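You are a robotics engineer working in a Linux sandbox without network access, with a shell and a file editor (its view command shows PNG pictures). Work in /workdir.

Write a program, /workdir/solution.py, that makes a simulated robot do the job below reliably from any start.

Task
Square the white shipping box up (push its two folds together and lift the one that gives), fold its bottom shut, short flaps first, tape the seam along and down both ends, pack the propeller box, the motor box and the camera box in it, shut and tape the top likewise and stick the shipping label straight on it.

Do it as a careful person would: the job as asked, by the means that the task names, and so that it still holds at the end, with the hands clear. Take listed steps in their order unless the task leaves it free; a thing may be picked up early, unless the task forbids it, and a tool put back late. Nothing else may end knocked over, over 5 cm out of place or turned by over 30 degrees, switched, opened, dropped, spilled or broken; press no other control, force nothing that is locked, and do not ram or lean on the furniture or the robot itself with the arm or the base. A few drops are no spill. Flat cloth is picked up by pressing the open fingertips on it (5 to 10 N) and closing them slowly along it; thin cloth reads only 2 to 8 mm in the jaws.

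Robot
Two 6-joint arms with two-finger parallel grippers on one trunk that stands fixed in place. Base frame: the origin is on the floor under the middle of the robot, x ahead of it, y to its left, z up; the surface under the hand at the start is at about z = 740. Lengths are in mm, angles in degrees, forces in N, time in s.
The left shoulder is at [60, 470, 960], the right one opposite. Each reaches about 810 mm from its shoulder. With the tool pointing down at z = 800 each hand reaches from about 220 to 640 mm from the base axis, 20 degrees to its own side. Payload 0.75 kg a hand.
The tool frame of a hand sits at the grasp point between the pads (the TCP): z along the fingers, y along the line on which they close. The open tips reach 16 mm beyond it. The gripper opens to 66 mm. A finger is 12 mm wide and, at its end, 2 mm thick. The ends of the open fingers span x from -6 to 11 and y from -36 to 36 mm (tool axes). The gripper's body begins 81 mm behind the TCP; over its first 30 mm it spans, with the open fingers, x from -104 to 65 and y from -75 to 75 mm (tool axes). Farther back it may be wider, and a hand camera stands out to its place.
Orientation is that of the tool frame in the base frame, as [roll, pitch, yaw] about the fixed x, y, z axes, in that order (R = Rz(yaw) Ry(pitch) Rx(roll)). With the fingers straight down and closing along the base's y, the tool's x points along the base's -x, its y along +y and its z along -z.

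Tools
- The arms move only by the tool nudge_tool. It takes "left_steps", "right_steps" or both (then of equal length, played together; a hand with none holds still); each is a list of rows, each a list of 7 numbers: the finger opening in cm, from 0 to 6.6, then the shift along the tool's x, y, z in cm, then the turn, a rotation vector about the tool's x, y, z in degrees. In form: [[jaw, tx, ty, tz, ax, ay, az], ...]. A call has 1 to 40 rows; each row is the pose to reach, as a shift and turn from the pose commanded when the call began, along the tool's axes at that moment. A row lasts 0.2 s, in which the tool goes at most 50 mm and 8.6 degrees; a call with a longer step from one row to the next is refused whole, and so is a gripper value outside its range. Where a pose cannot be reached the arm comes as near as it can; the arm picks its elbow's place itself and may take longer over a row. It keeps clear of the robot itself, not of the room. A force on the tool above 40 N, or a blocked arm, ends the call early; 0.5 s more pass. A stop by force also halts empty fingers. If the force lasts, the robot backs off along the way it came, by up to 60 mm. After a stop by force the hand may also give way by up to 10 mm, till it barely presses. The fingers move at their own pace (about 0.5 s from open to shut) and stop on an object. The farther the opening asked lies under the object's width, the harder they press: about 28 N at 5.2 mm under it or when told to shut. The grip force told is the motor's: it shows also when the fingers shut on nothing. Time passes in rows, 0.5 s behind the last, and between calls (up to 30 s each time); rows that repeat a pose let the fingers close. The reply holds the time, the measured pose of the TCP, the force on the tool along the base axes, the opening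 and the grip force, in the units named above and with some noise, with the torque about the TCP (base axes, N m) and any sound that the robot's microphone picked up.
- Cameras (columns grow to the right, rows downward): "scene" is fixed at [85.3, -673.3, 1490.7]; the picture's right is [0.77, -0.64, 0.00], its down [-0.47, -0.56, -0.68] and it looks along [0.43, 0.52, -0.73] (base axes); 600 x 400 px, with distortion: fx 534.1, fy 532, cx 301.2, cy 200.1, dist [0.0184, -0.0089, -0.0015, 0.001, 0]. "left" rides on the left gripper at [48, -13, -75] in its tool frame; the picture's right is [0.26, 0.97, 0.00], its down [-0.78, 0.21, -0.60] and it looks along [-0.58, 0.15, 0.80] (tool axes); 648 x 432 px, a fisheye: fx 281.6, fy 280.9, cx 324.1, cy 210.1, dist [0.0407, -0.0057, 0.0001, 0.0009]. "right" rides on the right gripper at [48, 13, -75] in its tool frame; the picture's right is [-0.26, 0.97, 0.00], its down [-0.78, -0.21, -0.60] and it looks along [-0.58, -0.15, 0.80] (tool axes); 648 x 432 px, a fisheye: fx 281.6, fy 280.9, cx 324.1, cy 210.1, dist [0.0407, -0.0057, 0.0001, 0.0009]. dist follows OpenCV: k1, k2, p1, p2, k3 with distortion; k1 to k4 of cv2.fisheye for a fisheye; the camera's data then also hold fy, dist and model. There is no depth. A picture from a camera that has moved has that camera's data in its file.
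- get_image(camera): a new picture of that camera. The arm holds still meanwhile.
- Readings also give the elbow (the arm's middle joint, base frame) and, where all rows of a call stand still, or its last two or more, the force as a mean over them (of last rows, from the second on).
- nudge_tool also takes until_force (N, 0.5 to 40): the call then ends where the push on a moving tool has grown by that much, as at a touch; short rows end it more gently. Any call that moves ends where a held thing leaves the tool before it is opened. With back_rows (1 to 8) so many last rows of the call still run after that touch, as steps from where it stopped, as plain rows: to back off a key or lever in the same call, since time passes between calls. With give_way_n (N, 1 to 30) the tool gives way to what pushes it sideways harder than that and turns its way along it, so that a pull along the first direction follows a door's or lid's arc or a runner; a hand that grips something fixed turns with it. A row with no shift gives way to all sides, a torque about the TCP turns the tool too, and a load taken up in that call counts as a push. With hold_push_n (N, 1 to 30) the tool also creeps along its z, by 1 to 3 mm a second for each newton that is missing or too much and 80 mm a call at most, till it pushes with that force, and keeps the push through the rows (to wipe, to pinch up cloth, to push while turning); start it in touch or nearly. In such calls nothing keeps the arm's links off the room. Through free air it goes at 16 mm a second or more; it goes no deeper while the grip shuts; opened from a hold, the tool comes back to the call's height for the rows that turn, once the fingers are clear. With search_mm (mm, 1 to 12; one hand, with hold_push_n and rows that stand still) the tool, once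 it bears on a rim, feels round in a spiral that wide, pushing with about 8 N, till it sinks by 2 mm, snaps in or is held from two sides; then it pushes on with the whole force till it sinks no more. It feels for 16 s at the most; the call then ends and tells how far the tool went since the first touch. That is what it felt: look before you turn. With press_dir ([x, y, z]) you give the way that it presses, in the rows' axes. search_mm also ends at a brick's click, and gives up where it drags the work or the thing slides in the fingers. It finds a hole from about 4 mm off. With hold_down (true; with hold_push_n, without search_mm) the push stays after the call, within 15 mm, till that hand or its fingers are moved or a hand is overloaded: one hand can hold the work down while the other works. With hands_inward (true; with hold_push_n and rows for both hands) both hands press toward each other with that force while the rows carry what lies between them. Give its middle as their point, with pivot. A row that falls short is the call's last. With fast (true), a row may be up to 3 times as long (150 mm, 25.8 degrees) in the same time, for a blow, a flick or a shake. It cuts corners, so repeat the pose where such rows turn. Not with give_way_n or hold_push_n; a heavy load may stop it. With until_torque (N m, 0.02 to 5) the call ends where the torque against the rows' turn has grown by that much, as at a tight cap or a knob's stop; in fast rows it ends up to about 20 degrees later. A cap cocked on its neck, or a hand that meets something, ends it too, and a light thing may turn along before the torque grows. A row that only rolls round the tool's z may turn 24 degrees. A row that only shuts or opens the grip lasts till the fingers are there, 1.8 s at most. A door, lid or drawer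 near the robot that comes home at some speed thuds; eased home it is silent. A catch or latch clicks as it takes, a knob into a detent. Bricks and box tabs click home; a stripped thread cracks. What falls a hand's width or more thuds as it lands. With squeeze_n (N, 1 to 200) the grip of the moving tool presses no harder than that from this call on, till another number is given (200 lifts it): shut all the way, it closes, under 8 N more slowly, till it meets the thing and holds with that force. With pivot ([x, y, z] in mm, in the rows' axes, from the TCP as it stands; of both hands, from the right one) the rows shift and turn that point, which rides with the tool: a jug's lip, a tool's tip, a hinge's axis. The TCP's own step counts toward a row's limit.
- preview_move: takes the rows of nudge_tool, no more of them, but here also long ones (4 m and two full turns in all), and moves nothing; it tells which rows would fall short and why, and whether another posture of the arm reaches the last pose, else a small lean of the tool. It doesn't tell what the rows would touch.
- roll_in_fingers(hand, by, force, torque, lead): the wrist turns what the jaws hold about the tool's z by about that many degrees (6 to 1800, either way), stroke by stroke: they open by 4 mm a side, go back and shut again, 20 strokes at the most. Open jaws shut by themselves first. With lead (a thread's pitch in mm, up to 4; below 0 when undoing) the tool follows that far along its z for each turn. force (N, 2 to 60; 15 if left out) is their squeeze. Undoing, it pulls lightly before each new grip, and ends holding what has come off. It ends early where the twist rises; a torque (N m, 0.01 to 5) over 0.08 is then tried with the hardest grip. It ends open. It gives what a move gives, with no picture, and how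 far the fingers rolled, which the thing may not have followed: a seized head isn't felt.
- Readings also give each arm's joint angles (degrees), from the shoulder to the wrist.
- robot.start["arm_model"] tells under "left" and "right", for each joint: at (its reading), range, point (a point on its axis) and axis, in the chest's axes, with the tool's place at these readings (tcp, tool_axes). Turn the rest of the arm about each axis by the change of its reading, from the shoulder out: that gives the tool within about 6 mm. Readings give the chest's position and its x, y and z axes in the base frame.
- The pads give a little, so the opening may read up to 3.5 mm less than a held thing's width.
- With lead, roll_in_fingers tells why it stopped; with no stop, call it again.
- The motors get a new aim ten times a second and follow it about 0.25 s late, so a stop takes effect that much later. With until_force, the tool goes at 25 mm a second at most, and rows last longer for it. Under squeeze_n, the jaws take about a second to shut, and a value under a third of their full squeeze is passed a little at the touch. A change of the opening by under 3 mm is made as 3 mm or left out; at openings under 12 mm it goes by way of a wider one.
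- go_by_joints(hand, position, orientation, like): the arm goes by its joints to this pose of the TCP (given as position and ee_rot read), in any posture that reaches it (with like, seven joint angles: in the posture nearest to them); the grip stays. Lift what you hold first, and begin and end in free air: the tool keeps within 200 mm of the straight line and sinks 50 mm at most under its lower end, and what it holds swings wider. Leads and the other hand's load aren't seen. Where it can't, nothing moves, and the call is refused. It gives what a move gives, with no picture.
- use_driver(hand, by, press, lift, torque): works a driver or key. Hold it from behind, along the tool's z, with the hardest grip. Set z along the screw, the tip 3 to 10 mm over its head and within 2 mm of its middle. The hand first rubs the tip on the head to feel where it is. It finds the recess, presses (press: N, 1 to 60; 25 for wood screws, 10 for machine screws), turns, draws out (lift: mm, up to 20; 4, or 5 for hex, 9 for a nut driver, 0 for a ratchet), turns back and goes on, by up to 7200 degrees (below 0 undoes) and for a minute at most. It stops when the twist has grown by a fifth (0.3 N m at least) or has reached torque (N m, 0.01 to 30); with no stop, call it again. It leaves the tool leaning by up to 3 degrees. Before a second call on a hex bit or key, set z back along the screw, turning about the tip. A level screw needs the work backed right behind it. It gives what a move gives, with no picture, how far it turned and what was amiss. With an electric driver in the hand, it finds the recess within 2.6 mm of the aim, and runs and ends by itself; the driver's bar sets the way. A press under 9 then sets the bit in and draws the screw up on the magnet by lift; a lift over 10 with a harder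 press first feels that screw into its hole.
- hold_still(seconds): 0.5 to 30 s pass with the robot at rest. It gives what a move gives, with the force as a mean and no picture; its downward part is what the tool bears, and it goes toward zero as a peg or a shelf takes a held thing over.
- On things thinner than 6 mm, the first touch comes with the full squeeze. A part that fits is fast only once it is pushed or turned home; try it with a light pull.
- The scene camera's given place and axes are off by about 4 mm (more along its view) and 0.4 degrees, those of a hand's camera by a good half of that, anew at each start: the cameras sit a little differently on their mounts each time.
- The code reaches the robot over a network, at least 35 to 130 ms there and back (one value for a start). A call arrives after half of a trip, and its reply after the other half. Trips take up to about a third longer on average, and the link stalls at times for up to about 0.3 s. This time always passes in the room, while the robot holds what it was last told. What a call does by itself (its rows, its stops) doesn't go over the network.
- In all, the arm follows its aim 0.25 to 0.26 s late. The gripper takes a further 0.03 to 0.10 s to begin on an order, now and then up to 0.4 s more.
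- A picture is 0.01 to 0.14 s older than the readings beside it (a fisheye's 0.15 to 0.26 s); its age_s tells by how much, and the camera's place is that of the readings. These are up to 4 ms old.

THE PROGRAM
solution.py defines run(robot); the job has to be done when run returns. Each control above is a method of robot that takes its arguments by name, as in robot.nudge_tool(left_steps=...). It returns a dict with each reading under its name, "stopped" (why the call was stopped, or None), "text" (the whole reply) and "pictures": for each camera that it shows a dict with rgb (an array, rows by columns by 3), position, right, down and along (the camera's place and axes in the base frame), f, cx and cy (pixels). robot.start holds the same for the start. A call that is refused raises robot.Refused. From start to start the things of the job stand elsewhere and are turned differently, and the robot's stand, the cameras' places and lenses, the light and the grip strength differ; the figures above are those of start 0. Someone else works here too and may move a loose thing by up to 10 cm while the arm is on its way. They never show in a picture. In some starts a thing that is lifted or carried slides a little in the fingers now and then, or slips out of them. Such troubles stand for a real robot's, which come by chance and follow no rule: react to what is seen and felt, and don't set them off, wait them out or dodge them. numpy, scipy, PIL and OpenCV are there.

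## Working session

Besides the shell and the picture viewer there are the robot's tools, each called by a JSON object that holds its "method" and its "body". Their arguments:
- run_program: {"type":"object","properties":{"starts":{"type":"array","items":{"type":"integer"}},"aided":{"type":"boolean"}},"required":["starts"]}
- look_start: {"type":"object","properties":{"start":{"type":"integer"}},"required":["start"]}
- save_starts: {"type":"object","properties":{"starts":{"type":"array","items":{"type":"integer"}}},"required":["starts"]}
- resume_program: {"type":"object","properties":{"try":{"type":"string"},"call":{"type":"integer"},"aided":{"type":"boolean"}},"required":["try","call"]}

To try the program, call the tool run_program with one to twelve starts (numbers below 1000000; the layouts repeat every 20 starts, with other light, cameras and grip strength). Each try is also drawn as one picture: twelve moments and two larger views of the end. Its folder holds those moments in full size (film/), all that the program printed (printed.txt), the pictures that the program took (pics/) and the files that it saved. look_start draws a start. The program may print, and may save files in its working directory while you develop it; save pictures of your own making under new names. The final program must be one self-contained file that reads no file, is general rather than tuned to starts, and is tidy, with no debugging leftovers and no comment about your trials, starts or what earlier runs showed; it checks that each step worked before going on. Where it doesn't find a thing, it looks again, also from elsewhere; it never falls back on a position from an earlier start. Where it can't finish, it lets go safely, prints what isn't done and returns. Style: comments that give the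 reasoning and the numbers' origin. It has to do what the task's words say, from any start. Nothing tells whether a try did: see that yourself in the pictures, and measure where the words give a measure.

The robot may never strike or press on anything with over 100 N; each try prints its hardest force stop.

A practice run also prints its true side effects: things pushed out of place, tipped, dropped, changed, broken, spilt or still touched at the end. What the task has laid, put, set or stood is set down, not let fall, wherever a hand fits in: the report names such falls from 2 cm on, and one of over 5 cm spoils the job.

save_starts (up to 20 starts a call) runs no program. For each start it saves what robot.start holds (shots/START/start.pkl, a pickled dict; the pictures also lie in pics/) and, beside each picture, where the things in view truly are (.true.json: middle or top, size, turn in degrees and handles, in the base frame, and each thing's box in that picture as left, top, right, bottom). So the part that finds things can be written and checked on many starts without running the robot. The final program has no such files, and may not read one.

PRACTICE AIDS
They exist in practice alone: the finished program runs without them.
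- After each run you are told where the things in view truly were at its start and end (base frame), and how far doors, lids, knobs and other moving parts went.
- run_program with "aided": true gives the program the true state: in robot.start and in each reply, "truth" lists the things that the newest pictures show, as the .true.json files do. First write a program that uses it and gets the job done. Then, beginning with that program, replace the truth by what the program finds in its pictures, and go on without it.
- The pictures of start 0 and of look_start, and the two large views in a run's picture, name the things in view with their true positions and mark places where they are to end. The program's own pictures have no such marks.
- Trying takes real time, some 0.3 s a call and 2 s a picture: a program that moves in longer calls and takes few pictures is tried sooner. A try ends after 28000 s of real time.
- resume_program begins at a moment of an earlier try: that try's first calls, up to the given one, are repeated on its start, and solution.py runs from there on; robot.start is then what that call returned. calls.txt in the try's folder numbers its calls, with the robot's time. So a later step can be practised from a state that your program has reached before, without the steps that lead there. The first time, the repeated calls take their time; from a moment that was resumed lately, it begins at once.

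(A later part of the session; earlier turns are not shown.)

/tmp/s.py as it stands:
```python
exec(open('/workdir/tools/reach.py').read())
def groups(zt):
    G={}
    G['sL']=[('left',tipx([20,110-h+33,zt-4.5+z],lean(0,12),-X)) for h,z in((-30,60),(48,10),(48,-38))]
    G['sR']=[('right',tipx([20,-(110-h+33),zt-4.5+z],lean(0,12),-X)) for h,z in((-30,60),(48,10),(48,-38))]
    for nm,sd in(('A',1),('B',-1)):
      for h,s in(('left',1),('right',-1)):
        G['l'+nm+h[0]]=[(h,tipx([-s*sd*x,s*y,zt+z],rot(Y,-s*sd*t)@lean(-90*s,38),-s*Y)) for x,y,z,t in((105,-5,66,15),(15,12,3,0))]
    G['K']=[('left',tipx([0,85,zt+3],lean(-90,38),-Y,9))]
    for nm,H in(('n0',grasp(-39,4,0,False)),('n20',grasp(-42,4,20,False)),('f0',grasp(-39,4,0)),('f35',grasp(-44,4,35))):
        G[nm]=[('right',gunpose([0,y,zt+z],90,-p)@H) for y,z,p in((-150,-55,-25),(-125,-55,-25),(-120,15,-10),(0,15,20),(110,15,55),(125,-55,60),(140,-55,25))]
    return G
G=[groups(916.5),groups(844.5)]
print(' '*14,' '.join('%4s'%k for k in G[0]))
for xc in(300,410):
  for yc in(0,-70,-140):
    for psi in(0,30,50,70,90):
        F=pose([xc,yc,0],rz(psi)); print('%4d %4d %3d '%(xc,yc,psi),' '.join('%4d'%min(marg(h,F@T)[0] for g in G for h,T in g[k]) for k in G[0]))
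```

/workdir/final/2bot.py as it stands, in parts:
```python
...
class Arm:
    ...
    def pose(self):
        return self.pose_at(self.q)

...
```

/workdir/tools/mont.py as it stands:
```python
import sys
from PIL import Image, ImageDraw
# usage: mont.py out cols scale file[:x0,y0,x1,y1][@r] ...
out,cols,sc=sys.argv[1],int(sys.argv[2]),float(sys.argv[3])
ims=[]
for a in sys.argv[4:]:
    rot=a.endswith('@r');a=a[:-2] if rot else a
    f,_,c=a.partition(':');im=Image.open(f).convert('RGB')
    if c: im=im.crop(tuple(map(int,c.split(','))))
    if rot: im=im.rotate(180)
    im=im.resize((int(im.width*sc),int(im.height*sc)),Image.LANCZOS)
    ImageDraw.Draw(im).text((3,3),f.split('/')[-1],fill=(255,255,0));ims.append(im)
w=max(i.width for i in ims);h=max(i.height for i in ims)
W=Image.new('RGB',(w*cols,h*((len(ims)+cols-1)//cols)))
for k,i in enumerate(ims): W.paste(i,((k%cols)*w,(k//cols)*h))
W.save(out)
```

{"method": "run_program", "body": {"starts": [41,42,44,43], "aided": true}}

```text
start 41: the program ran to its end; ended at 1368 s after 779 calls; force stops 3, the hardest at 42 N; side effects: none; picture: runs/092_start41/film.png
truly, at the start (base frame, mm): white shipping box middle [346.0, -149.0, 742.0], turned -60.0 degrees; propeller box middle [339.0, 127.0, 755.0], turned -83.0 degrees; white shipping box inside top [307.0, -171.0, 818.0], turned -60.0 degrees; motor box middle [257.0, 23.0, 760.0], turned 11.0 degrees; camera box middle [233.0, 169.0, 757.0], turned -111.0 degrees; shipping label middle [504.0, 105.0, 815.0], turned -96.0 degrees; white shipping box back wall middle [420.0, -280.0, 751.0], turned to 178.0 degrees (shut 90.0, open 0.0); white shipping box back top flap middle [497.0, -236.0, 751.0], turned to 0.0 degrees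 (shut 90.0, open 0.0); white shipping box back bottom flap middle [343.0, -324.0, 751.0], turned to 0.0 degrees (shut 90.0, open 0.0); label feeder middle [530.0, 102.0, 777.0], turned -96.0 degrees; white shipping box left top flap middle [403.0, -77.0, 748.0], turned to 0.0 degrees (shut 90.0, open 0.0); blue tape gun middle [388.0, -489.0, 769.0], turned 13.0 degrees; white shipping box left wall middle [329.0, -119.0, 748.0], turned to 2.0 degrees (shut 90.0, open 0.0); white shipping box front top flap middle [424.0, -106.0, 742.0], turned to 0.0 degrees (shut 90.0, open 0.0); white shipping box front bottom flap middle [269.0, -193.0, 742.0], turned to 0.0 degrees (shut 90.0, open 0.0); leaflet middle [733.0, -315.0, 873.0], turned -90.0 degrees
truly, at the end (base frame, mm): white shipping box middle [268.0, 172.0, 792.0], turned 61.0 degrees; shipping label middle [376.0, 110.0, 846.0], turned 158.0 degrees; green clip-in battery middle [330.0, 447.0, 754.0], turned -90.0 degrees; nose camera middle [232.0, 480.0, 750.0], turned -90.0 degrees; white shipping box front top flap middle [302.0, 154.0, 843.0], turned to 90.0 degrees (shut 90.0, open 0.0); purple flight controller middle [230.0, 550.0, 745.0], turned -90.0 degrees; top plate middle [333.0, 540.0, 747.0], turned -90.0 degrees; white shipping box back top flap middle [371.0, 120.0, 844.0], turned to 89.8 degrees (shut 90.0, open 0.0); red trainer propeller middle [481.0, 500.0, 750.0], turned 0.0 degrees; white shipping box left top flap middle [300.0, 73.0, 840.0], turned to 89.7 degrees (shut 90.0, open 0.0); blue tape gun middle [444.0, -697.0, 769.0], turned 14.0 degrees; speed controller deck middle [275.0, 660.0, 752.0], turned -90.0 degrees; white shipping box back wall middle [405.0, 101.0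, 793.0], turned to 91.6 degrees (shut 90.0, open 0.0)
truly, parts that move: white shipping box back wall turns from 90 (shut) to 0 (open) degrees: 178 at the start, 49.3 to 178 on the way, 91.6 at the end; white shipping box back top flap turns from 90 (shut) to 0 (open) degrees: 0 at the start, -63.8 to 90.3 on the way, 89.8 at the end; white shipping box back bottom flap turns from 90 (shut) to 0 (open) degrees: 0 at the start, -0.9 to 90.4 on the way, 89.7 at the end; white shipping box left top flap turns from 90 (shut) to 0 (open) degrees: 0 at the start, -0.2 to 152 on the way, 89.7 at the end; white shipping box left wall turns from 90 (shut) to 0 (open) degrees: 2 at the start, 2 to 130.7 on the way, 88.4 at the end; white shipping box front top flap turns from 90 (shut) to 0 (open) degrees: 0 at the start, -65.5 to 90.3 on the way, 90 at the end; white shipping box front bottom flap turns from 90 (shut) to 0 (open) degrees: 0 at the start, 0 to 90.4 on the way, 90 at the end; white shipping box left bottom flap turns from 90 (shut) to 0 (open) degrees: 0 at the start, -0.3 to 155.4 on the way, 89.7 at the end
While trying to turn the box over: stopped in row 5 (right hand): the force on the tool passed its limit at 41
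Giving up: cannot find the shipping box. Not done: stick the label on; put the tape gun back.

start 42: the program ran to its end; ended at 397 s after 224 calls; force stops 0; side effects: none; picture: runs/092_start42/film.png
truly, at the start (base frame, mm): white shipping box middle [327.0, -126.0, 742.0], turned -94.0 degrees; propeller box middle [381.0, 81.0, 755.0], turned -83.0 degrees; white shipping box inside top [283.0, -123.0, 818.0], turned -94.0 degrees; motor box middle [258.0, 96.0, 760.0], turned -87.0 degrees; camera box middle [317.0, 213.0, 757.0], turned -154.0 degrees; shipping label middle [489.0, 138.0, 815.0], turned -85.0 degrees; white shipping box left wall middle [330.0, -91.0, 748.0], turned to 2.0 degrees (shut 90.0, open 0.0); white shipping box left top flap middle [415.0, -97.0, 748.0], turned to 0.0 degrees (shut 90.0, open 0.0); white shipping box left bottom flap middle [245.0, -85.0, 748.0], turned to 0.0 degrees (shut 90.0, open 0.0); white shipping box front top flap middle [416.0, -133.0, 742.0], turned to 0.0 degrees (shut 90.0, open 0.0); white shipping box front bottom flap middle [239.0, -120.0, 742.0], turned to 0.0 degrees (shut 90.0, open 0.0); white shipping box back wall middle [317.0, -276.0, 751.0], turned to 178.0 degrees (shut 90.0, open 0.0); white shipping box back top flap middle [406.0, -282.0, 751.0], turned to 0.0 degrees (shut 90.0, open 0.0); white shipping box back bottom flap middle [228.0, -270.0, 751.0], turned to 0.0 degrees (shut 90.0, open 0.0); white shipping box right wall middle [315.0, -311.0, 744.0], turned to 2.0 degrees (shut 90.0, open 0.0); white shipping box right top flap middle [399.0, -317.0, 744.0], turned to -0.0 degrees (shut 90.0, open 0.0)
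truly, at the end (base frame, mm): white shipping box middle [380.0, -33.0, 742.0], turned -97.0 degrees; propeller box middle [270.0, 320.0, 755.0], turned 0.0 degrees; white shipping box inside top [336.0, -27.0, 818.0], turned -97.0 degrees; motor box middle [415.0, 321.0, 760.0], turned 0.0 degrees; camera box middle [317.0, 213.0, 757.0], turned -154.0 degrees; shipping label middle [489.0, 138.0, 815.0], turned -85.0 degrees; white shipping box back bottom flap middle [278.0, -139.0, 838.0], turned to 0.0 degrees (shut 90.0, open 0.0); white shipping box left bottom flap middle [302.0, 29.0, 791.0], turned to 0.0 degrees (shut 90.0, open 0.0); white shipping box back wall middle [366.0, -150.0, 838.0], turned to 142.1 degrees (shut 90.0, open 0.0); white shipping box front bottom flap middle [292.0, -22.0, 742.0], turned to 0.3 degrees (shut 90.0, open 0.0); white shipping box right bottom flap middle [275.0, -191.0, 788.0], turned to 0.0 degrees (shut 90.0, open 0.0); white shipping box left wall middle [386.0, 19.0, 791.0], turned to 37.9 degrees (shut 90.0, open 0.0); white shipping box right wall middle [359.0, -202.0, 788.0], turned to 37.9 degrees (shut 90.0, open 0.0); white shipping box back top flap middle [454.0, -161.0, 838.0], turned to 0.0 degrees (shut 90.0, open 0.0); white shipping box left top flap middle [470.0, 8.0, 791.0], turned to 1.6 degrees (shut 90.0, open 0.0); white shipping box right top flap middle [444.0, -212.0, 788.0], turned to 0.0 degrees (shut 90.0, open 0.0)
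truly, parts that move: white shipping box left wall turns from 90 (shut) to 0 (open) degrees: 2 at the start, 2 to 92.5 on the way, 37.9 at the end; white shipping box left top flap turns from 90 (shut) to 0 (open) degrees: 0 at the start, 0 to 1.6 on the way, 1.6 at the end; white shipping box left bottom flap turns from 90 (shut) to 0 (open) degrees: 0 at the start, 0 to 0 on the way, 0 at the end; white shipping box front top flap turns from 90 (shut) to 0 (open) degrees: 0 at the start, 0 to 0.2 on the way, 0.2 at the end; white shipping box front bottom flap turns from 90 (shut) to 0 (open) degrees: 0 at the start, 0 to 0.3 on the way, 0.3 at the end; white shipping box back wall turns from 90 (shut) to 0 (open) degrees: 178 at the start, 87.5 to 178 on the way, 142.1 at the end; white shipping box back top flap turns from 90 (shut) to 0 (open) degrees: 0 at the start, 0 to 0 on the way, 0 at the end; white shipping box back bottom flap turns from 90 (shut) to 0 (open) degrees: 0 at the start, 0 to 0 on the way, 0 at the end
While trying to stand the box bottom up: no room to stand the box up.
While trying to stand the box bottom up: the shipping box has been moved.
While trying to stand the box bottom up: the shipping box has been moved.

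start 44: the program ran to its end; ended at 641 s after 384 calls; force stops 0; side effects: parcel back bottom is still touched; parcel front bottom is still touched; parcel gun is still touched; picture: runs/092_start44/film.png
truly, at the start (base frame, mm): white shipping box middle [436.0, -221.0, 742.0], turned -79.0 degrees; propeller box middle [444.0, -9.0, 755.0], turned -91.0 degrees; white shipping box inside top [392.0, -229.0, 818.0], turned -79.0 degrees; motor box middle [323.0, -36.0, 760.0], turned -28.0 degrees; camera box middle [382.0, 144.0, 757.0], turned -2.0 degrees; shipping label middle [527.0, 34.0, 815.0], turned -80.0 degrees; white shipping box back bottom flap middle [376.0, -384.0, 751.0], turned to 0.0 degrees (shut 90.0, open 0.0); white shipping box back wall middle [464.0, -368.0, 751.0], turned to 178.0 degrees (shut 90.0, open 0.0); white shipping box right bottom flap middle [387.0, -418.0, 744.0], turned to -0.0 degrees (shut 90.0, open 0.0); label feeder middle [553.0, 38.0, 777.0], turned -80.0 degrees; white shipping box front bottom flap middle [349.0, -237.0, 742.0], turned to 0.0 degrees (shut 90.0, open 0.0); white shipping box right wall middle [470.0, -403.0, 744.0], turned to 2.0 degrees (shut 90.0, open 0.0); white shipping box left bottom flap middle [346.0, -202.0, 748.0], turned to 0.0 degrees (shut 90.0, open 0.0); white shipping box left wall middle [430.0, -186.0, 748.0], turned to 2.0 degrees (shut 90.0, open 0.0); white shipping box back top flap middle [551.0, -352.0, 751.0], turned to 0.0 degrees (shut 90.0, open 0.0); white shipping box right top flap middle [554.0, -387.0, 744.0], turned to -0.0 degrees (shut 90.0, open 0.0)
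truly, at the end (base frame, mm): white shipping box middle [321.0, -138.0, 866.0], turned -30.0 degrees; propeller box middle [350.0, 277.0, 755.0], turned -1.0 degrees; white shipping box inside top [359.0, -72.0, 911.0], turned -30.0 degrees; motor box middle [492.0, 277.0, 760.0], turned 0.0 degrees; camera box middle [382.0, 144.0, 757.0], turned -2.0 degrees; shipping label middle [527.0, 34.0, 815.0], turned -80.0 degrees; white shipping box left bottom flap middle [297.0, -38.0, 913.0], turned to 90.6 degrees (shut 90.0, open 0.0); white shipping box left wall middle [265.0, -18.0, 866.0], turned to 87.4 degrees (shut 90.0, open 0.0); blue tape gun middle [537.0, -161.0, 1043.0], turned 86.0 degrees; white shipping box front bottom flap middle [340.0, -105.0, 917.0], turned to 90.3 degrees (shut 90.0, open 0.0); white shipping box back bottom flap middle [384.0, -41.0, 917.0], turned to 90.4 degrees (shut 90.0, open 0.0); white shipping box back wall middle [403.0, -8.0, 866.0], turned to 92.6 degrees (shut 90.0, open 0.0); white shipping box left top flap middle [265.0, -18.0, 781.0], turned to 0.0 degrees (shut 90.0, open 0.0); white shipping box right bottom flap middle [427.0, -108.0, 911.0], turned to 92.6 degrees (shut 90.0, open 0.0); white shipping box front top flap middle [322.0, -137.0, 778.0], turned to 3.0 degrees (shut 90.0, open 0.0); white shipping box back top flap middle [404.0, -7.0, 778.0], turned to -1.3 degrees (shut 90.0, open 0.0)
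truly, parts that move: white shipping box back bottom flap turns from 90 (shut) to 0 (open) degrees: 0 at the start, -1.5 to 90.4 on the way, 90.4 at the end; white shipping box back wall turns from 90 (shut) to 0 (open) degrees: 178 at the start, 48.9 to 178 on the way, 92.6 at the end; white shipping box right bottom flap turns from 90 (shut) to 0 (open) degrees: -0 at the start, -0.9 to 156.7 on the way, 92.6 at the end; white shipping box front bottom flap turns from 90 (shut) to 0 (open) degrees: 0 at the start, -1.4 to 90.3 on the way, 90.3 at the end; white shipping box right wall turns from 90 (shut) to 0 (open) degrees: 2 at the start, 2 to 131.1 on the way, 87.4 at the end; white shipping box left bottom flap turns from 90 (shut) to 0 (open) degrees: 0 at the start, -1.7 to 153.1 on the way, 90.6 at the end; white shipping box left wall turns from 90 (shut) to 0 (open) degrees: 2 at the start, 2 to 131.1 on the way, 87.4 at the end; white shipping box back top flap turns from 90 (shut) to 0 (open) degrees: 0 at the start, -1.4 to 2.5 on the way, -1.3 at the end
While trying to open the flat box: the propeller box has left the fingers.
While trying to tape the bottom: the tape gun has slid in the fingers.
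While trying to tape the bottom: the tape does not stick.

start 43: the program ran to its end; ended at 190 s after 102 calls; force stops 0; side effects: none; picture: runs/092_start43/film.png
truly, at the start (base frame, mm): white shipping box middle [305.0, -140.0, 742.0], turned -87.0 degrees; propeller box middle [365.0, 80.0, 755.0], turned -74.0 degrees; white shipping box inside top [261.0, -143.0, 818.0], turned -87.0 degrees; motor box middle [236.0, 114.0, 760.0], turned 98.0 degrees; camera box middle [264.0, 275.0, 757.0], turned 118.0 degrees; shipping label middle [487.0, 36.0, 815.0], turned -115.0 degrees; white shipping box back top flap middle [403.0, -285.0, 751.0], turned to 0.0 degrees (shut 90.0, open 0.0); white shipping box back wall middle [314.0, -290.0, 751.0], turned to 178.0 degrees (shut 90.0, open 0.0); white shipping box right top flap middle [401.0, -320.0, 744.0], turned to -0.0 degrees (shut 90.0, open 0.0); white shipping box front top flap middle [394.0, -135.0, 742.0], turned to 0.0 degrees (shut 90.0, open 0.0); white shipping box left top flap middle [388.0, -100.0, 748.0], turned to 0.0 degrees (shut 90.0, open 0.0); white shipping box right wall middle [316.0, -325.0, 744.0], turned to 2.0 degrees (shut 90.0, open 0.0); white shipping box left wall middle [303.0, -105.0, 748.0], turned to 2.0 degrees (shut 90.0, open 0.0); white shipping box back bottom flap middle [225.0, -295.0, 751.0], turned to 0.0 degrees (shut 90.0, open 0.0); white shipping box right bottom flap middle [231.0, -330.0, 744.0], turned to -0.0 degrees (shut 90.0, open 0.0); white shipping box front bottom flap middle [216.0, -146.0, 742.0], turned to 0.0 degrees (shut 90.0, open 0.0)
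truly, at the end (base frame, mm): white shipping box middle [305.0, -140.0, 742.0], turned -87.0 degrees; propeller box middle [365.0, 80.0, 755.0], turned -74.0 degrees; white shipping box inside top [261.0, -143.0, 818.0], turned -87.0 degrees; motor box middle [236.0, 114.0, 760.0], turned 98.0 degrees; camera box middle [264.0, 275.0, 757.0], turned 118.0 degrees; shipping label middle [487.0, 36.0, 815.0], turned -115.0 degrees; green clip-in battery middle [330.0, 497.0, 754.0], turned -90.0 degrees; nose camera middle [231.0, 530.0, 750.0], turned -90.0 degrees; white shipping box right bottom flap middle [231.0, -330.0, 744.0], turned to -0.0 degrees (shut 90.0, open 0.0); blue tape gun middle [435.0, -500.0, 769.0], turned 2.0 degrees; white shipping box right wall middle [316.0, -325.0, 744.0], turned to 2.0 degrees (shut 90.0, open 0.0); white shipping box back bottom flap middle [225.0, -295.0, 751.0], turned to 0.0 degrees (shut 90.0, open 0.0); white shipping box back wall middle [314.0, -290.0, 751.0], turned to 178.0 degrees (shut 90.0, open 0.0); white shipping box right top flap middle [401.0, -320.0, 744.0], turned to -0.0 degrees (shut 90.0, open 0.0); purple flight controller middle [230.0, 600.0, 745.0], turned -90.0 degrees; top plate middle [333.0, 590.0, 747.0], turned -90.0 degrees
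truly, parts that move: white shipping box back top flap turns from 90 (shut) to 0 (open) degrees: 0 at the start, 0 to 0 on the way, 0 at the end; white shipping box back wall turns from 90 (shut) to 0 (open) degrees: 178 at the start, 178 to 178 on the way, 178 at the end; white shipping box right top flap turns from 90 (shut) to 0 (open) degrees: -0 at the start, -0 to -0 on the way, -0 at the end; white shipping box front top flap turns from 90 (shut) to 0 (open) degrees: 0 at the start, 0 to 0 on the way, 0 at the end; white shipping box left top flap turns from 90 (shut) to 0 (open) degrees: 0 at the start, 0 to 0 on the way, 0 at the end; white shipping box right wall turns from 90 (shut) to 0 (open) degrees: 2 at the start, 2 to 2 on the way, 2 at the end; white shipping box left wall turns from 90 (shut) to 0 (open) degrees: 2 at the start, 2 to 2 on the way, 2 at the end; white shipping box back bottom flap turns from 90 (shut) to 0 (open) degrees: 0 at the start, 0 to 0 on the way, 0 at the end
Giving up: cannot find the camera box. Not done: everything.
```

```bash
cd /workdir; cat > tools/lg.sh <<'EOF'
#!/bin/bash
# lg.sh run_start from to : compact log between call numbers
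f=$(ls -d /workdir/runs/$1* | head -1)/out.txt
sed -E 's/ +/ /g; s/\(the readings are.*//; s/; the commanded pose.*//; s/ (BB|FB|LB|RB|BW|RW)=[0-9]+//g; s/ t=[0-9]+//; s/the force on the tool passed its limit//' $f | awk -v a=${2:-0} -v b=${3:-9999} '{ if ($1 ~ /^[0-9]+$/) n=$1; else if ($1=="STEP"||$1=="call") n=$2; if ($2 ~ /^(left|right)$/) n=m; m=n; if (n+0>=a && n+0<=b) print }' | cut -c1-${W:-170}
EOF
chmod +x tools/lg.sh; echo 41; tools/lg.sh 092_start41 370 440;  tools/lg.sh 092_start41 690; echo 42; tools/lg.sh 092_start42 135; echo 44; tools/lg.sh 092_start44 75 110; tools/lg.sh 092_start44 270
```

```text
41
 call 370 STOP stopped in row 7 (right hand):  at 42 N 
 call 373 STOP stopped in row 3 (right hand):  at 41 N 
 call 376 STOP stopped in row 5 (right hand):  at 41 N 
PRINT While trying to turn the box over: stopped in row 5 (right hand):  at 41 N 
 share (5, 2, 8) 54 0.00
 share (5, 2, 8) 54 0.00
 387 look on bottom [318.3 -29.8 75.6 92.3] fl [2. 0. 2. 3.] met 0.60 | off [-6.8 2.1 0.2] yaw 166.0 tilt 90 LW=87
STEP 387 bend the long top flaps out cpu=43
 387 carry shippi room 21 ((0, 0),) [360. -18. 48. 92.3]
 407 look on bottom [358.9 -18.8 48.1 92.5] fl [-0. 2. 3. 2.] met 0.71 | off [-7.8 2. 0.2] yaw 138.0 tilt 90 LW=87
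 407 flare shippi room 30 ((12, 12),)
 424 look on bottom [359.7 -19.6 47.9 92.4] fl [ 1. 1. -30. -30.] met 0.64 | off [-7.3 1.3 0.2] yaw 138.0 tilt 90 BT=-31 FT=-32 LW=87
STEP 424 pack the propeller box cpu=45
 424 pick propel room 16 ()
 435 stow shippi room 23 ()
 share 2 651 0.18
42
 call 138 STOP ['the left wrist leant on something, up to 7 N']
 call 139 STOP ['the left wrist leant on something, up to 7 N']
 144 look lying [ 381.6 -153.1 -7.1 38.5] fl [0. 0. 0. 0.] met 0.54 | off [-1.4 -0.1 -0.2] yaw -97.0 tilt 0 LW=37
STEP 144 stand the box bottom up cpu=25
PRINT While trying to stand the box bottom up: no room to stand the box up.
 149 look lying [ 378.9 -153.3 -7.3 38.9] fl [0. 0. 0. 0.] met -1.00 | off [-4.1 -0.3 -0.2] yaw -97.0 tilt 0 LW=37
STEP 149 stand the box bottom up cpu=34
 149 pick motor room 16 ()
 161 put motor room 32 ()
 174 slide shippi room 9 ((-45, 24, -90, 90), (0, 0, 1)) [379.7 -35. -6.1 38.9]
 193 look lying [384.7 -29.9 -5.6 38.9] fl [0. 0. 0. 0.] met 0.53 | off [ 1.7 0.1 -0.2] yaw -95.0 tilt 0 LW=38
 193 slide shippi room 8 ((-45, 24, -90, 90), (0, 0, 1)) [379.9 -37.8 -7.3 38.9]
 211 look lying [375.9 -32.1 -7.1 39.1] fl [0. 0. 0. 0.] met 0.72 | off [-4.1 0.9 -0.2] yaw -97.0 tilt 0 LW=38
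 211 stand_up shippi room 3 (1,) [333. -60. 10. 49.1]
 stand_up room 3
 3 right body read [266. -74. 853.] 27 [193. -55. 855.]
 4 right stretch [ 381. -48. 1038.]
 share 0 180 0.19
PRINT While trying to stand the box bottom up: the shipping box has been moved.
 220 look lying [375.2 -33.1 -7.3 39.8] fl [0. 0. 0. 0.] met 0.75 | off [-4.8 -0.1 -0.2] yaw -97.0 tilt 0 LW=38
STEP 220 stand the box bottom up cpu=66
 220 stand_up shippi room 4 (1,) [333. -60. 10. 49.8]
 share 0 180 0.19
PRINT While trying to stand the box bottom up: the shipping box has been moved.
END 224 cpu=74
44
 80 look tape gun [ 437.6 -696.9 769. ] 12.3 met -1.00 | off [0.6 5.1 0. ] yaw 11.0 tilt 0
STEP 80 open the flat box cpu=5
 80 pick propel room -0 ()
 pick room -0
 -0 left things [442. -53. 767.] 31 [486. -38. 812.]
 2 left q2 [442. -53. 767.] [ -50. 67. 35. -15. 62. -133.]
 call 100 STOP stopped in row 6 (left hand): the held thing left the tool
PRINT While trying to open the flat box: the propeller box has left the fingers.
 108 look lying [ 435.2 -217. 10.7 2.7] fl [0. 0. 0. 0.] met -1.00 | off [-0.8 4. -0.2] yaw -79.0 tilt 0
 call 273 STOP stopped in row 1 (left hand): the held thing left the tool
 283 look on flaps [362.7 -66.9 60. 87.8] fl [86. 86. -1. 0.] met 0.76 | off [-1.2 2.2 -0.5] yaw -30.0 tilt 90 LW=88
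STEP 283 fold the bottom's long flaps cpu=28
 283 fold shippi room 39 ((35, 35),)
 305 look on flaps [362.4 -67.2 60.4 87.4] fl [86. 86. 45. 47.] met 0.65 | off [-0.4 2.8 -0.5] yaw -30.0 tilt 90 LW=87
STEP 305 tape the bottom cpu=30
 305 pick tape g room 41 ()
 322 tape shippi room 21 (55, 0)
 323 hold tape gun [ 460.1 -693.4 915.3] 12.9 met 0.68 | off [1.1 1.6 1.3] yaw 12.0 tilt 60 moved [ 3.6 -0. 2.2] [0.9 7.8 0.7]
PRINT While trying to tape the bottom: the tape gun has slid in the fingers.
 323 put tape g room 38 ()
 339 look on flaps [362.4 -67.2 60.3 87.4] fl [86. 86. 45. 47.] met 0.68 | off [-0.4 2.9 -0.5] yaw -30.0 tilt 90 LW=87
STEP 339 tape the bottom cpu=31
 339 pick tape g room 41 ()
 351 hold tape gun [ 443.9 -693.6 767.5] 14.4 met 0.54 | off [-0.1 2.4 -1.5] yaw 13.0 tilt 0 moved [ 4.7 -0.3 -1.8] [ 0.5 -2.9 -0. ]
 352 tape shippi room 21 (55, 0)
 365 hold tape gun [ 557.5 -178.7 998.4] 152.2 met 0.19 | off [-2.5 -1.7 -0.6] yaw 107.0 tilt 99 moved [0. 0. 0.] [0. 0. 0.]
PRINT While trying to tape the bottom: the tape does not stick.
END 384 cpu=32
```

```bash
cd /workdir; tools/lg.sh 092_start41 600 | tail -22; cat final/4see.py
```

```text
 619 put tape g room 48 ()
 620 hold tape gun [ 269. 47.9 1091.9] -38.7 met 0.71 | off [-5. 0.9 -0.1] yaw -31.0 tilt 92 moved [-4.4 -0.8 -3.6] [ 0.8 -1.2 -2.7]
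 623 hold tape gun [ 463.6 -691.4 913.7] 11.4 met 0.41 | off [-5.4 -0.4 -1.3] yaw 15.0 tilt 57 moved [0. 0. 0.] [0. 0. 0.]
 638 look on bottom [388.2 -37.1 54.6 91.6] fl [90. 90. 91. 91.] met 0.79 | off [-6.6 2.1 0.2] yaw 145.0 tilt 90 BT=90 FT=90 LT=90 LW=88 RT=90
 tape ############### ############### ##################################### facing 0.67 -0.48
STEP 648 stick the label on cpu=93
 648 shove shippi room 8 (0, 50, -30) [388.2 -91.1 63.6 91.6]
 672 look on bottom [389.3 -90.2 63.9 91.5] fl [90. 90. 90. 91.] met 0.78 | off [-6.7 2. 0.2] yaw 154.0 tilt 90 BT=90 FT=90 LT=90 LW=88 RT=90
 672 peel label room 41 ()
 683 hold label [505. 96.2 926.6] -13.1 met 0.53 | off [-13. -7.8 4.6] yaw -96.0 tilt 32 moved [-4.9 -0.9 2. ] [-6.7 -5.4 -1.7]
 683 stick shippi room 26 (-30,)
 684 hold label [502.9 92.7 927.2] -16.1 met 0.57 | off [-15.1 -11.3 5.2] yaw -96.0 tilt 32 moved [-6.3 -1. 2.1] [-6.9 -8.1 -1. ]
PRINT Giving up: cannot find the shipping box. Not done: stick the label on; put the tape gun back.
END 779 cpu=99


# ---------------------------------------------------------------------------------------------------------------
# Seeing. Things are convex solids of known size and colour. Their outlines are matched to the edges in the
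# pictures, and one least-squares fit places the things and the cameras (and so corrects the arms' readings).

MAT, WHITE, YELLOW, RED, BLUE, ORANGE, OTHER, UNSEEN, BROWN = range(9)
TAPE = ORANGE, YELLOW, BROWN    # in the shade it is paler, and in the mat's green light less red


def project(cam, pose_cam, pts):
    """Pixels of base-frame points; NaN for those that the lens does not show."""
    p = apply(inv(pose_cam), np.atleast_2d(pts))
    k = cam["dist"]
    if cam["model"] == "fisheye":
        r = np.maximum(np.hypot(p[:, 0], p[:, 1]), 1e-9)
        t = np.arctan2(r, p[:, 2])
        t2 = t * t
        s = t * (1 + t2 * (k[0] + t2 * (k[1] + t2 * (k[2] + t2 * k[3])))) / r
        x, y = p[:, 0] * s, p[:, 1] * s
    else:
        z = np.maximum(p[:, 2], 1.0)
        a, b = np.clip(p[:, 0] / z, -1.5, 1.5), np.clip(p[:, 1] / z, -1.5, 1.5)
        r2 = a * a + b * b
        s = 1 + r2 * (k[0] + r2 * (k[1] + r2 * k[4]))
        x = a * s + 2 * k[2] * a * b + k[3] * (r2 + 2 * a * a)
        y = b * s + k[2] * (r2 + 2 * b * b) + 2 * k[3] * a * b
    return np.column_stack([cam["f"] * x + cam["cx"], cam["fy"] * y + cam["cy"]])


def rays(cam, pose_cam, px):
    px = np.asarray(px, float).reshape(-1, 1, 2)
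    K = np.array([[cam["f"], 0, cam["cx"]], [0, cam["fy"], cam["cy"]], [0, 0, 1]])
    undistort = cv2.fisheye.undistortPoints if cam["model"] == "fisheye" else cv2.undistortPoints
    n = undistort(px, K, np.asarray(cam["dist"], float)).reshape(-1, 2)
    d = np.column_stack([n, np.ones(len(n))])
    return d / np.linalg.norm(d, axis=1, keepdims=True) @ pose_cam[:3, :3].T


def told_pose(cam):
    R = np.column_stack([cam["right"], cam["down"], cam["along"]])
    u, _, vt = np.linalg.svd(R)
    return pose(cam["position"], u @ vt)


def colours(rgb):
    """Colour class of each pixel. Logarithms of channel ratios do not change with brightness."""
    level = np.log(cv2.GaussianBlur(rgb, (0, 0), 0.8).astype(np.float32) + 4)
    green = level[..., 1]
    r, b = level[..., 0] - green, level[..., 2] - green
    mat = (r + b < -0.25) & (r + b > -0.7) & (np.abs(r - b + 0.13) < 0.33)
    lit = green > 3.5
    shade = np.median(green[mat & lit]) if (mat & lit).sum() > 3000 else 4.7
    kinds = {MAT: mat & lit,
             WHITE: (np.abs(r + b) < 0.2) & (np.abs(r - b) < 0.33) & (green > shade - 0.1),
             YELLOW: (b < -0.5) & (r < -0.27 * b) & (r > -0.2),
             ORANGE: (b < -0.47) & (r > -0.27 * b) & (r < -0.9 * b),
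             RED: (r > 0.35) & (b > -0.4 * r) & (b < 0.3),
             BLUE: (b - r > 0.6) & (b > 0.22),
             BROWN: (r - b > 0.42) & (r > 0) & lit}
    return np.select(list(kinds.values()), list(kinds), OTHER).astype(np.uint8)


class Shot:
    """A picture, and the camera's pose as a function of the unknowns. `balls` cover the robot."""

    def __init__(self, picture, carrier, unknowns, balls):
        self.lens, self.rgb, self.carrier = picture, picture["rgb"], carrier
        self.play = Unknown([0.7] * 3 + [0.12] * 3)
        self.unknowns = [*unknowns, self.play]
        height, width = self.rgb.shape[:2]
        coarse = np.mgrid[2:height:4, 2:width:4][::-1].transpose(1, 2, 0)
        T = self.frames()[0]
        sight = self.sight = rays(picture, T, coarse)
        balls = balls[np.linalg.norm(balls[:, :3] - T[:3, 3], axis=1) > balls[:, 3] + 12]
        to_ball = balls[:, :3] - T[:3, 3]
        distance = np.linalg.norm(to_ball, axis=1)
        cover = np.cos(np.arcsin(balls[:, 3] / distance) + np.radians(1.5))
        hidden = (sight @ (to_ball.T / distance) > cover).any(axis=1)
        # The fisheyes are black beyond some 63 degrees from their axis.
        hidden |= sight @ T[:3, 2] < np.cos(np.radians(61))
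        self.kind = colours(self.rgb)
        self.kind[cv2.resize(hidden.reshape(coarse.shape[:2]).astype(np.uint8), (width, height), interpolation=cv2.INTER_NEAREST) > 0] = UNSEEN

    def frames(self):
        return [self.carrier() @ nudged(self.play.value)]

    def pixels(self, points):
        return project(self.lens, self.frames()[0], points)

    def kind_at(self, px):
        px = np.clip(px, -9, 9999).astype(np.float32)
        return cv2.remap(self.kind, px[..., 0], px[..., 1], cv2.INTER_NEAREST, borderValue=UNSEEN)

    def covered_by(self, things):
        """Which of the sight lines, one to every fourth pixel each way, meet the things."""
        eye = self.frames()[0][:3, 3]
        cones = [outline(apply(T, cuboid(2 * half)), eye)[1] for thing in things for T, half in thing.blocks()]
        return np.any([within(normals, self.sight) for normals in cones], axis=0)


def outline(corners, eye):
    """The silhouette of a convex solid: its corners from the eye, and outward normals of the planes through its sides."""
    sight = corners - eye
    middle = sight.mean(axis=0)
    flat = sight @ axes_zx(middle, [0.3, 0.9, 0.1])
    flat = 1000 * flat[:, :2] / np.maximum(flat[:, 2:], 5)
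    ring = sight[cv2.convexHull(flat.astype(np.float32), returnPoints=False).ravel()]
    normals = np.cross(ring, np.roll(ring, -1, axis=0))
    normals /= np.maximum(np.linalg.norm(normals, axis=1, keepdims=True), 1e-9)
    return ring, normals * -np.sign(normals @ middle)[:, None]


def within(normals, sight):
    return (sight @ normals.T < 0).all(axis=1)


def border(inside, outside):
    """Where along lines of half-pixel steps the one kind lies 2.5 to 4 pixels before and the other as far after."""
    return inside[:, :-16] & inside[:, 3:-13] & outside[:, 16:] & outside[:, 13:-3]


def edge_matches(shot, things, others, reach):
    """Samples the things' outlines and seeks each sample's edge up to `reach` pixels along its normal.

    Gives per thing: the solid's number, the point, its normal, and how far out the edge was seen (pixels; NaN if not).
    """
    T, f = shot.frames()[0], shot.lens["f"]
    eye = T[:3, 3]
    cones = [(thing, k, colour, *outline(corners, eye)) for thing in [*things, *others] for k, (corners, colour) in enumerate(thing.solids())]
    found = {}
    for thing in things:
        parts = []
        for owner, k, colour, ring, normals in cones:
            if owner is thing:
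                side = np.roll(ring, -1, axis=0) - ring
                ends = np.cumsum(np.linalg.norm(np.cross(ring, side), axis=1) / (ring ** 2).sum(axis=1) * f)
                along = np.interp(np.arange(2.0, ends[-1], 4.0), np.r_[0, ends], np.arange(len(ends) + 1))
                i = along.astype(int)
                parts.append(np.column_stack([ring[i] + (along - i)[:, None] * side[i], normals[i], np.tile([k, colour], (len(i), 1))]))
        sight, normal, (solid, colour) = (lambda a: (a[:, :3], a[:, 3:6], a[:, 6:].T.astype(int)))(np.vstack(parts))
        pixel = np.linalg.norm(sight, axis=1, keepdims=True) / f
        free = sight @ T[:3, 2] > 0.3 * f * pixel[:, 0]
        for out in (0.3, 4 + reach / 2):
            for cone in cones:
                free &= ~within(cone[4], sight + out * pixel * normal)
        px = project(shot.lens, T, eye + sight)
        free &= shot.kind_at(px[None])[0] != UNSEEN if len(px) else free
        if free.sum() < 3:
            continue
        sight, normal, solid, colour, pixel, px = (a[free] for a in (sight, normal, solid, colour, pixel, px))
        across = project(shot.lens, T, eye + sight + pixel * normal) - px
        steps = np.arange(-reach - 4, reach + 4.1, 0.5)
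        line = (px[:, None] + across[:, None] * steps[:, None]).astype(np.float32)
        kind = shot.kind_at(line)
        own = kind == colour[:, None]
        # White card in the shade has no colour of its own, but it still stands out against the mat.
        edge = border(own, ~own & (kind != UNSEEN)) | border(own | (kind == OTHER), kind == MAT) & (colour[:, None] == WHITE)
        rgb = cv2.remap(shot.rgb, line[..., 0], line[..., 1], cv2.INTER_LINEAR).astype(np.float32)
        change = np.linalg.norm(rgb[:, 10:-6] - rgb[:, 6:-10], axis=2)
        steps = steps[8:-8]
        score = change * edge * np.exp(-(steps / reach) ** 2)
        rows, j = np.arange(len(px)), np.clip(score.argmax(axis=1), 1, len(steps) - 2)
        before, peak, after = (change[rows, j + d] for d in (-1, 0, 1))
        offset = steps[j] + 0.5 * np.clip(0.5 * (before - after) / np.minimum(before - 2 * peak + after, -1e-3), -1, 1)
        good = (score.max(axis=1) > 8) & (peak >= np.maximum(before, after) - 2)
        found[thing] = (solid, eye + sight, normal, np.where(good, offset, np.nan))
    return found


def twists(owner, columns, size):
    """How the owner's frames shift and turn (about the origin) with each of the free unknowns."""
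    back = np.array([inv(T) for T in owner.frames()])
    out = np.zeros((len(back), 6, size))
    for unknown in owner.unknowns:
        for k, column in enumerate(columns.get(unknown, ())):
            unknown.value[k] += 1e-3
            D = (np.array(owner.frames()) @ back - np.eye(4)) / 1e-3
            unknown.value[k] -= 1e-3
            out[:, :, column] = np.column_stack([D[:, :3, 3], D[:, 2, 1], D[:, 0, 2], D[:, 1, 0]])
    return out


def adjust(matches, free, scatter):
    """One robust Gauss-Newton step on the `free` unknowns. `matches` holds what edge_matches gave for each shot."""
    ends = np.cumsum([len(u.value) for u in free])
    columns = {u: range(end - len(u.value), end) for u, end in zip(free, ends)}
    moves = {thing: twists(thing, columns, ends[-1]) for thing in {t for found in matches.values() for t in found}}
    J, offsets = [np.zeros((0, ends[-1]))], [np.zeros(0)]
    for shot, found in matches.items():
        eye, camera = shot.frames()[0][:3, 3], twists(shot, columns, ends[-1])
        for thing, match in found.items():
            solid, point, normal, offset = (a[np.isfinite(match[3])] for a in match)
            slope = normal * shot.lens["f"] / np.linalg.norm(point - eye, axis=1, keepdims=True)
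            J.append(np.einsum("ni,nik->nk", np.hstack([slope, np.cross(point, slope)]), (moves[thing] - camera)[solid]))
            offsets.append(offset)
    J, offsets = np.vstack(J), np.concatenate(offsets)
    firm = np.concatenate([u.spread for u in free]) ** -2.0
    pull = firm * np.concatenate([u.expected - u.value for u in free])
    step = np.zeros(ends[-1])
    for soft in scatter * vec(4, 2, 1.4, 1, 1):
        weight = 1 / (soft ** 2 + (offsets - J @ step) ** 2) / 3
        normal_matrix = J.T @ (weight[:, None] * J) + np.diag(firm)
        step = np.linalg.solve(normal_matrix, J.T @ (weight * offsets) + pull)
    doubt = np.sqrt(np.diag(np.linalg.inv(normal_matrix)))
    for u in free:
        u.value += step[columns[u]]
        u.doubt = doubt[columns[u]]


# How far (pixels) the edges are sought in each round of a fit.
NEAR, WIDE = (14, 10, 7, 5, 3, 3), (28, 20, 14, 10, 7, 5, 3, 3)


def fit(shots, things, others=(), also=(), reaches=NEAR):
    """Fits the things (and the unknowns in `also`) to the shots; each then has the share of its outline that was met."""
    free = [u for thing in things for u in thing.unknowns] + [shot.play for shot in shots] + list(also)
    for reach in reaches:
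        matches = {shot: edge_matches(shot, things, others, reach) for shot in shots}
        adjust(matches, free, max(0.5, reach / 7))
    for thing in things:
        offsets = np.concatenate([found[thing][3] for found in matches.values() if thing in found] + [np.full(10, np.nan)])
        thing.met = np.mean(np.abs(np.nan_to_num(offsets, nan=9)) < 1.5)


def seek(shots, thing, cell=4.0):
    """Puts the thing where its cross-sections have its colour in all shots and their surroundings have not."""
    turns = thing.turns
    thing.where.value[:3] = 0
    solids = thing.solids()
    rim = int(max(np.linalg.norm(corners[:, :2], axis=1).max() for corners, _ in solids) / cell) + 7
    xs, ys = (np.arange(low - rim * cell, high + rim * cell, cell) for low, high in thing.region)
    scores = np.zeros((len(turns), len(xs), len(ys)), np.float32)
    for z, colour in thing.levels:
        grid = np.stack([*np.meshgrid(xs, ys, indexing="ij"), np.full(scores.shape[1:], z)], axis=2).reshape(-1, 3)
        votes, voters = np.full(scores.shape[1:], 0.1, np.float32), np.full(scores.shape[1:], 0.3, np.float32)
        for shot in shots:
            kind = shot.kind_at(shot.pixels(grid).reshape(len(xs), len(ys), 2))
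            votes += (kind == colour) | (kind == OTHER) & thing.shaded
            voters += kind != UNSEEN
        section = []
        for corners in (corners for corners, c in solids if c == colour):
            height = corners[:, 2] - z
            section += [p for p, h in zip(corners, height) if abs(h) < 7]
            section += [a + (b - a) * ha / (ha - hb) for a, ha in zip(corners, height) for b, hb in zip(corners, height) if ha < 0 < hb]
        for k, turn in enumerate(turns):
            ring = cv2.convexHull(np.round(16 * ((np.array(section) @ rz(turn).T)[:, 1::-1] / cell + rim)).astype(np.int32))
            body = cv2.fillConvexPoly(np.zeros((2 * rim + 1,) * 2, np.uint8), ring, 1, shift=4)
            around = cv2.dilate(body, np.ones((9, 9), np.uint8)) - body
            inner = body - cv2.erode(body, np.ones((13, 13), np.uint8))
            scores[k] += cv2.filter2D((votes / voters) ** 2, -1, inner / inner.sum() - around / around.sum())
    scores = scores[:, rim:-rim, rim:-rim] / len(thing.levels)
    k, i, j = np.unravel_index(scores.argmax(), scores.shape)
    thing.where.expect([xs[i + rim], ys[j + rim], turns[k], *thing.where.value[3:]])


def blobs(shot, thing):
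    """Sight lines (camera axes) to patches on the mat that have the thing's colour and about its size."""
    (corners, colour), T = thing.shapes[0], shot.frames()[0]
    patch = cv2.morphologyEx((shot.kind == colour).astype(np.uint8), cv2.MORPH_CLOSE, np.ones((5, 5), np.uint8))
    found = []
    for contour in cv2.findContours(patch, cv2.RETR_EXTERNAL, cv2.CHAIN_APPROX_SIMPLE)[0]:
        moments = cv2.moments(cv2.convexHull(contour))
        if moments["m00"] < 100:
            continue
        px = vec(moments["m10"], moments["m01"]) / moments["m00"]
        sight = rays(shot.lens, T, px)[0]
        distance = (thing.height - T[2, 3]) / min(sight[2], -0.05)
        ring = contour[:, 0] - px
        around = shot.kind_at((px + ring * (1 + 5 / np.linalg.norm(ring + 1e-3, axis=1, keepdims=True)))[None])
        area = moments["m00"] * (distance / shot.lens["f"]) ** 2 / np.prod(np.ptp(corners, axis=0)[:2])
        if np.mean(around == MAT) > 0.6 and 0.5 < area < 2.5 and distance < 1100:
            found.append((sight @ T[:3, :3], T[:3, 3] + distance * sight))
    return found


def rough_fit(shots, goods, unknowns):
    """A first correction of the readings, which may be 8 degrees off, from the middles of the coloured boxes."""
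    seen = {(shot, thing): blobs(shot, thing) for shot in shots for thing in goods}
    for thing in goods:
        spots = np.array([spot[:2] for shot in shots for _, spot in seen[shot, thing]]).reshape(-1, 2)
        spots = spots[(np.abs(spots - [400, 150]) < [300, 350]).all(axis=1)]
        if len(spots):
            support = np.exp(-np.linalg.norm(spots[:, None] - spots, axis=2) ** 2 / 60 ** 2).sum(axis=1)
            thing.where.expect([*spots[support.argmax()], 0])
    for gate in (80, 50, 30, 20, 12):
        matches = {shot: {} for shot in shots}
        for (shot, thing), patches in seen.items():
            T, middle = shot.frames()[0], thing.frame()[:3, 3]
            axes = axes_zx(middle - T[:3, 3], T[:3, 0])
            for sight, _ in patches:
                offset = shot.lens["f"] * (T[:3, :3] @ sight) @ axes[:, :2]
                if np.linalg.norm(offset) < gate:
                    matches[shot][thing] = (np.zeros(2, int), np.array([middle, middle]), axes[:, :2].T, offset)
        adjust(matches, [thing.where for thing in goods] + unknowns, gate / 10)


def share(shots, points, colour, outward=None):
    """The share of the points that have this colour (or one of these) in some shot, among those that any shot shows.

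    Points on a face with the normal `outward` count only in the shots that face it.
    """
    facing = [shot for shot in shots if outward is None or unit(shot.frames()[0][:3, 3] - points.mean(axis=0)) @ outward > 0.3]
    kinds = np.array([shot.kind_at(shot.pixels(points)[None])[0] for shot in facing] + [np.full(len(points), UNSEEN)])
    return np.isin(kinds, colour).any(axis=0).sum() / max((kinds != UNSEEN).any(axis=0).sum(), 1)
```

```bash
cd /workdir; P=runs/092_start43/pics; ls $P | grep png | head -30 | tr '\n' ' '; F=$(ls $P/*_left.png | sed -n '2p;3p;5p;8p'); python3 tools/mont.py v/m.png 3 0.66 $P/000_scene.png $F runs/092_start41/film/11_*.png; cat tools/sv.py | head -40
```

```text
000_left.png 000_right.png 000_scene.png 007_left.png 009_left.png 012_left.png 014_left.png 017_left.png 019_left.png 022_left.png 025_left.png 027_left.png 030_left.png 032_left.png 036_right.png 039_right.png 041_right.png 044_right.png 046_right.png 049_right.png 051_right.png 054_right.png 056_right.png 059_right.png 061_right.png 064_scene.png 069_left.png 071_left.png 074_left.png 076_left.png import sys,json,pickle,glob,os
for m in ('geo','bot','plan','see','things'): exec(open('/workdir/src/%s.py'%m).read())
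np.set_printoptions(suppress=True,linewidth=200,precision=2)
def armballs(h,q,opening):
    T,points,_=chain(h,q);local=hand_balls(opening);al=np.linspace(0,1,7)[:,None]
    links=np.vstack([points[1]+al[2:]*(points[2]-points[1]),points[2]+al[1:]*(points[3]-points[2])])
    return np.vstack([np.column_stack([apply(T,local[:,:3]),local[:,3]]),np.column_stack([links,np.full(len(links),36)])])
def load(run,spread=None,model=None):
    L=pickle.load(open(run+'/log.pkl','rb'));st=pickle.load(open(run+'/start.pkl','rb'));fs=sorted(glob.glob(run+'/pics/*.png'))[3:]
    err={h:Unknown(spread or [1,1,1,3,3,3,4,4,3,.3,.3],0 if spread else [0]*9+[.1,.4]) for h in HANDS};eye={c:Unknown([2,2,3.5]+[.25]*3) for c in HANDS};eye['scene']=Unknown([4,4,6,.4,.4,.4])
    mount={h:inv(pose(st[h+'_position'],Rotation.from_euler('xyz',st[h+'_ee_rot'],degrees=True).as_matrix()))@told_pose(st['pictures'][h]) for h in HANDS}
    shots=[];truth={}
    model=model or (lambda c,q,v: pose(SHOULDER[c]+v[6:9],rotv([v[9],v[10],0]))@shifted(fk(c,q+v[:6]),-SHOULDER[c]))
    for e,f in zip(L,fs):
        p=dict(e['pic']);p['rgb']=cv2.imread(f)[:,:,::-1].copy();c=e['cam'];truth.update(e['truth'])
        B=np.vstack([armballs(h,e['q'][h],e['opening'][h]) for h in HANDS])
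        if c=='scene': s=Shot(p,lambda T=told_pose(p):T@nudged(eye['scene'].value),[eye[c]],B)
        else:
            q=ik(c,told_pose(p)@inv(mount[c]));s=Shot(p,lambda c=c,q=q:model(c,q,err[c].value)@mount[c]@nudged(eye[c].value),[err[c],eye[c]],B);s.q=q
        s.cam=c;shots.append(s)
    return shots,err,eye,truth
PAL=np.array([[0,110,0],[255,255,255],[255,255,0],[255,0,0],[0,0,255],[255,140,0],[90,90,90],[0,0,0]],np.uint8)
def grid(ims,cols):
    h=max(i.shape[0] for i in ims);w=max(i.shape[1] for i in ims);W=np.zeros((h*((len(ims)+cols-1)//cols),w*cols,3),np.uint8)
    for k,i in enumerate(ims): W[k//cols*h:k//cols*h+i.shape[0],k%cols*w:k%cols*w+i.shape[1]]=i
    return W
def draw(shots,things,others=(),cols=3,sc=1,reach=3,mask=False):
    ims=[]
    for s in shots:
        v=s.rgb.copy()
        if mask: v=(v*.5+PAL[s.kind]*.5).astype(np.uint8)
        v=cv2.resize(v,None,fx=sc,fy=sc)
        for t,(k,P,n,o) in edge_matches(s,things,others,reach).items():
            for p,r in zip(s.pixels(P),o): cv2.circle(v,tuple(((p+.5)*sc-.5).round().astype(int).tolist()),1,(255,0,255) if abs(r)<1 else (0,255,255) if abs(r)<99 else (255,0,0),-1)
        ims.append(v)
    cv2.imwrite('/workdir/v/a.png',grid(ims,cols)[:,:,::-1])
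def survey(shots,err,eye):
    goods=[small_box('propeller box',(140,44,30),YELLOW),small_box('motor box',(52,52,40),RED),small_box('camera box',(70,48,34),BLUE)]
    U=[*err.values(),*eye.values()];rough_fit(shots,goods,U)
    box,gun,lab=Box(),tape_gun(),shipping_label();sc=[]
```

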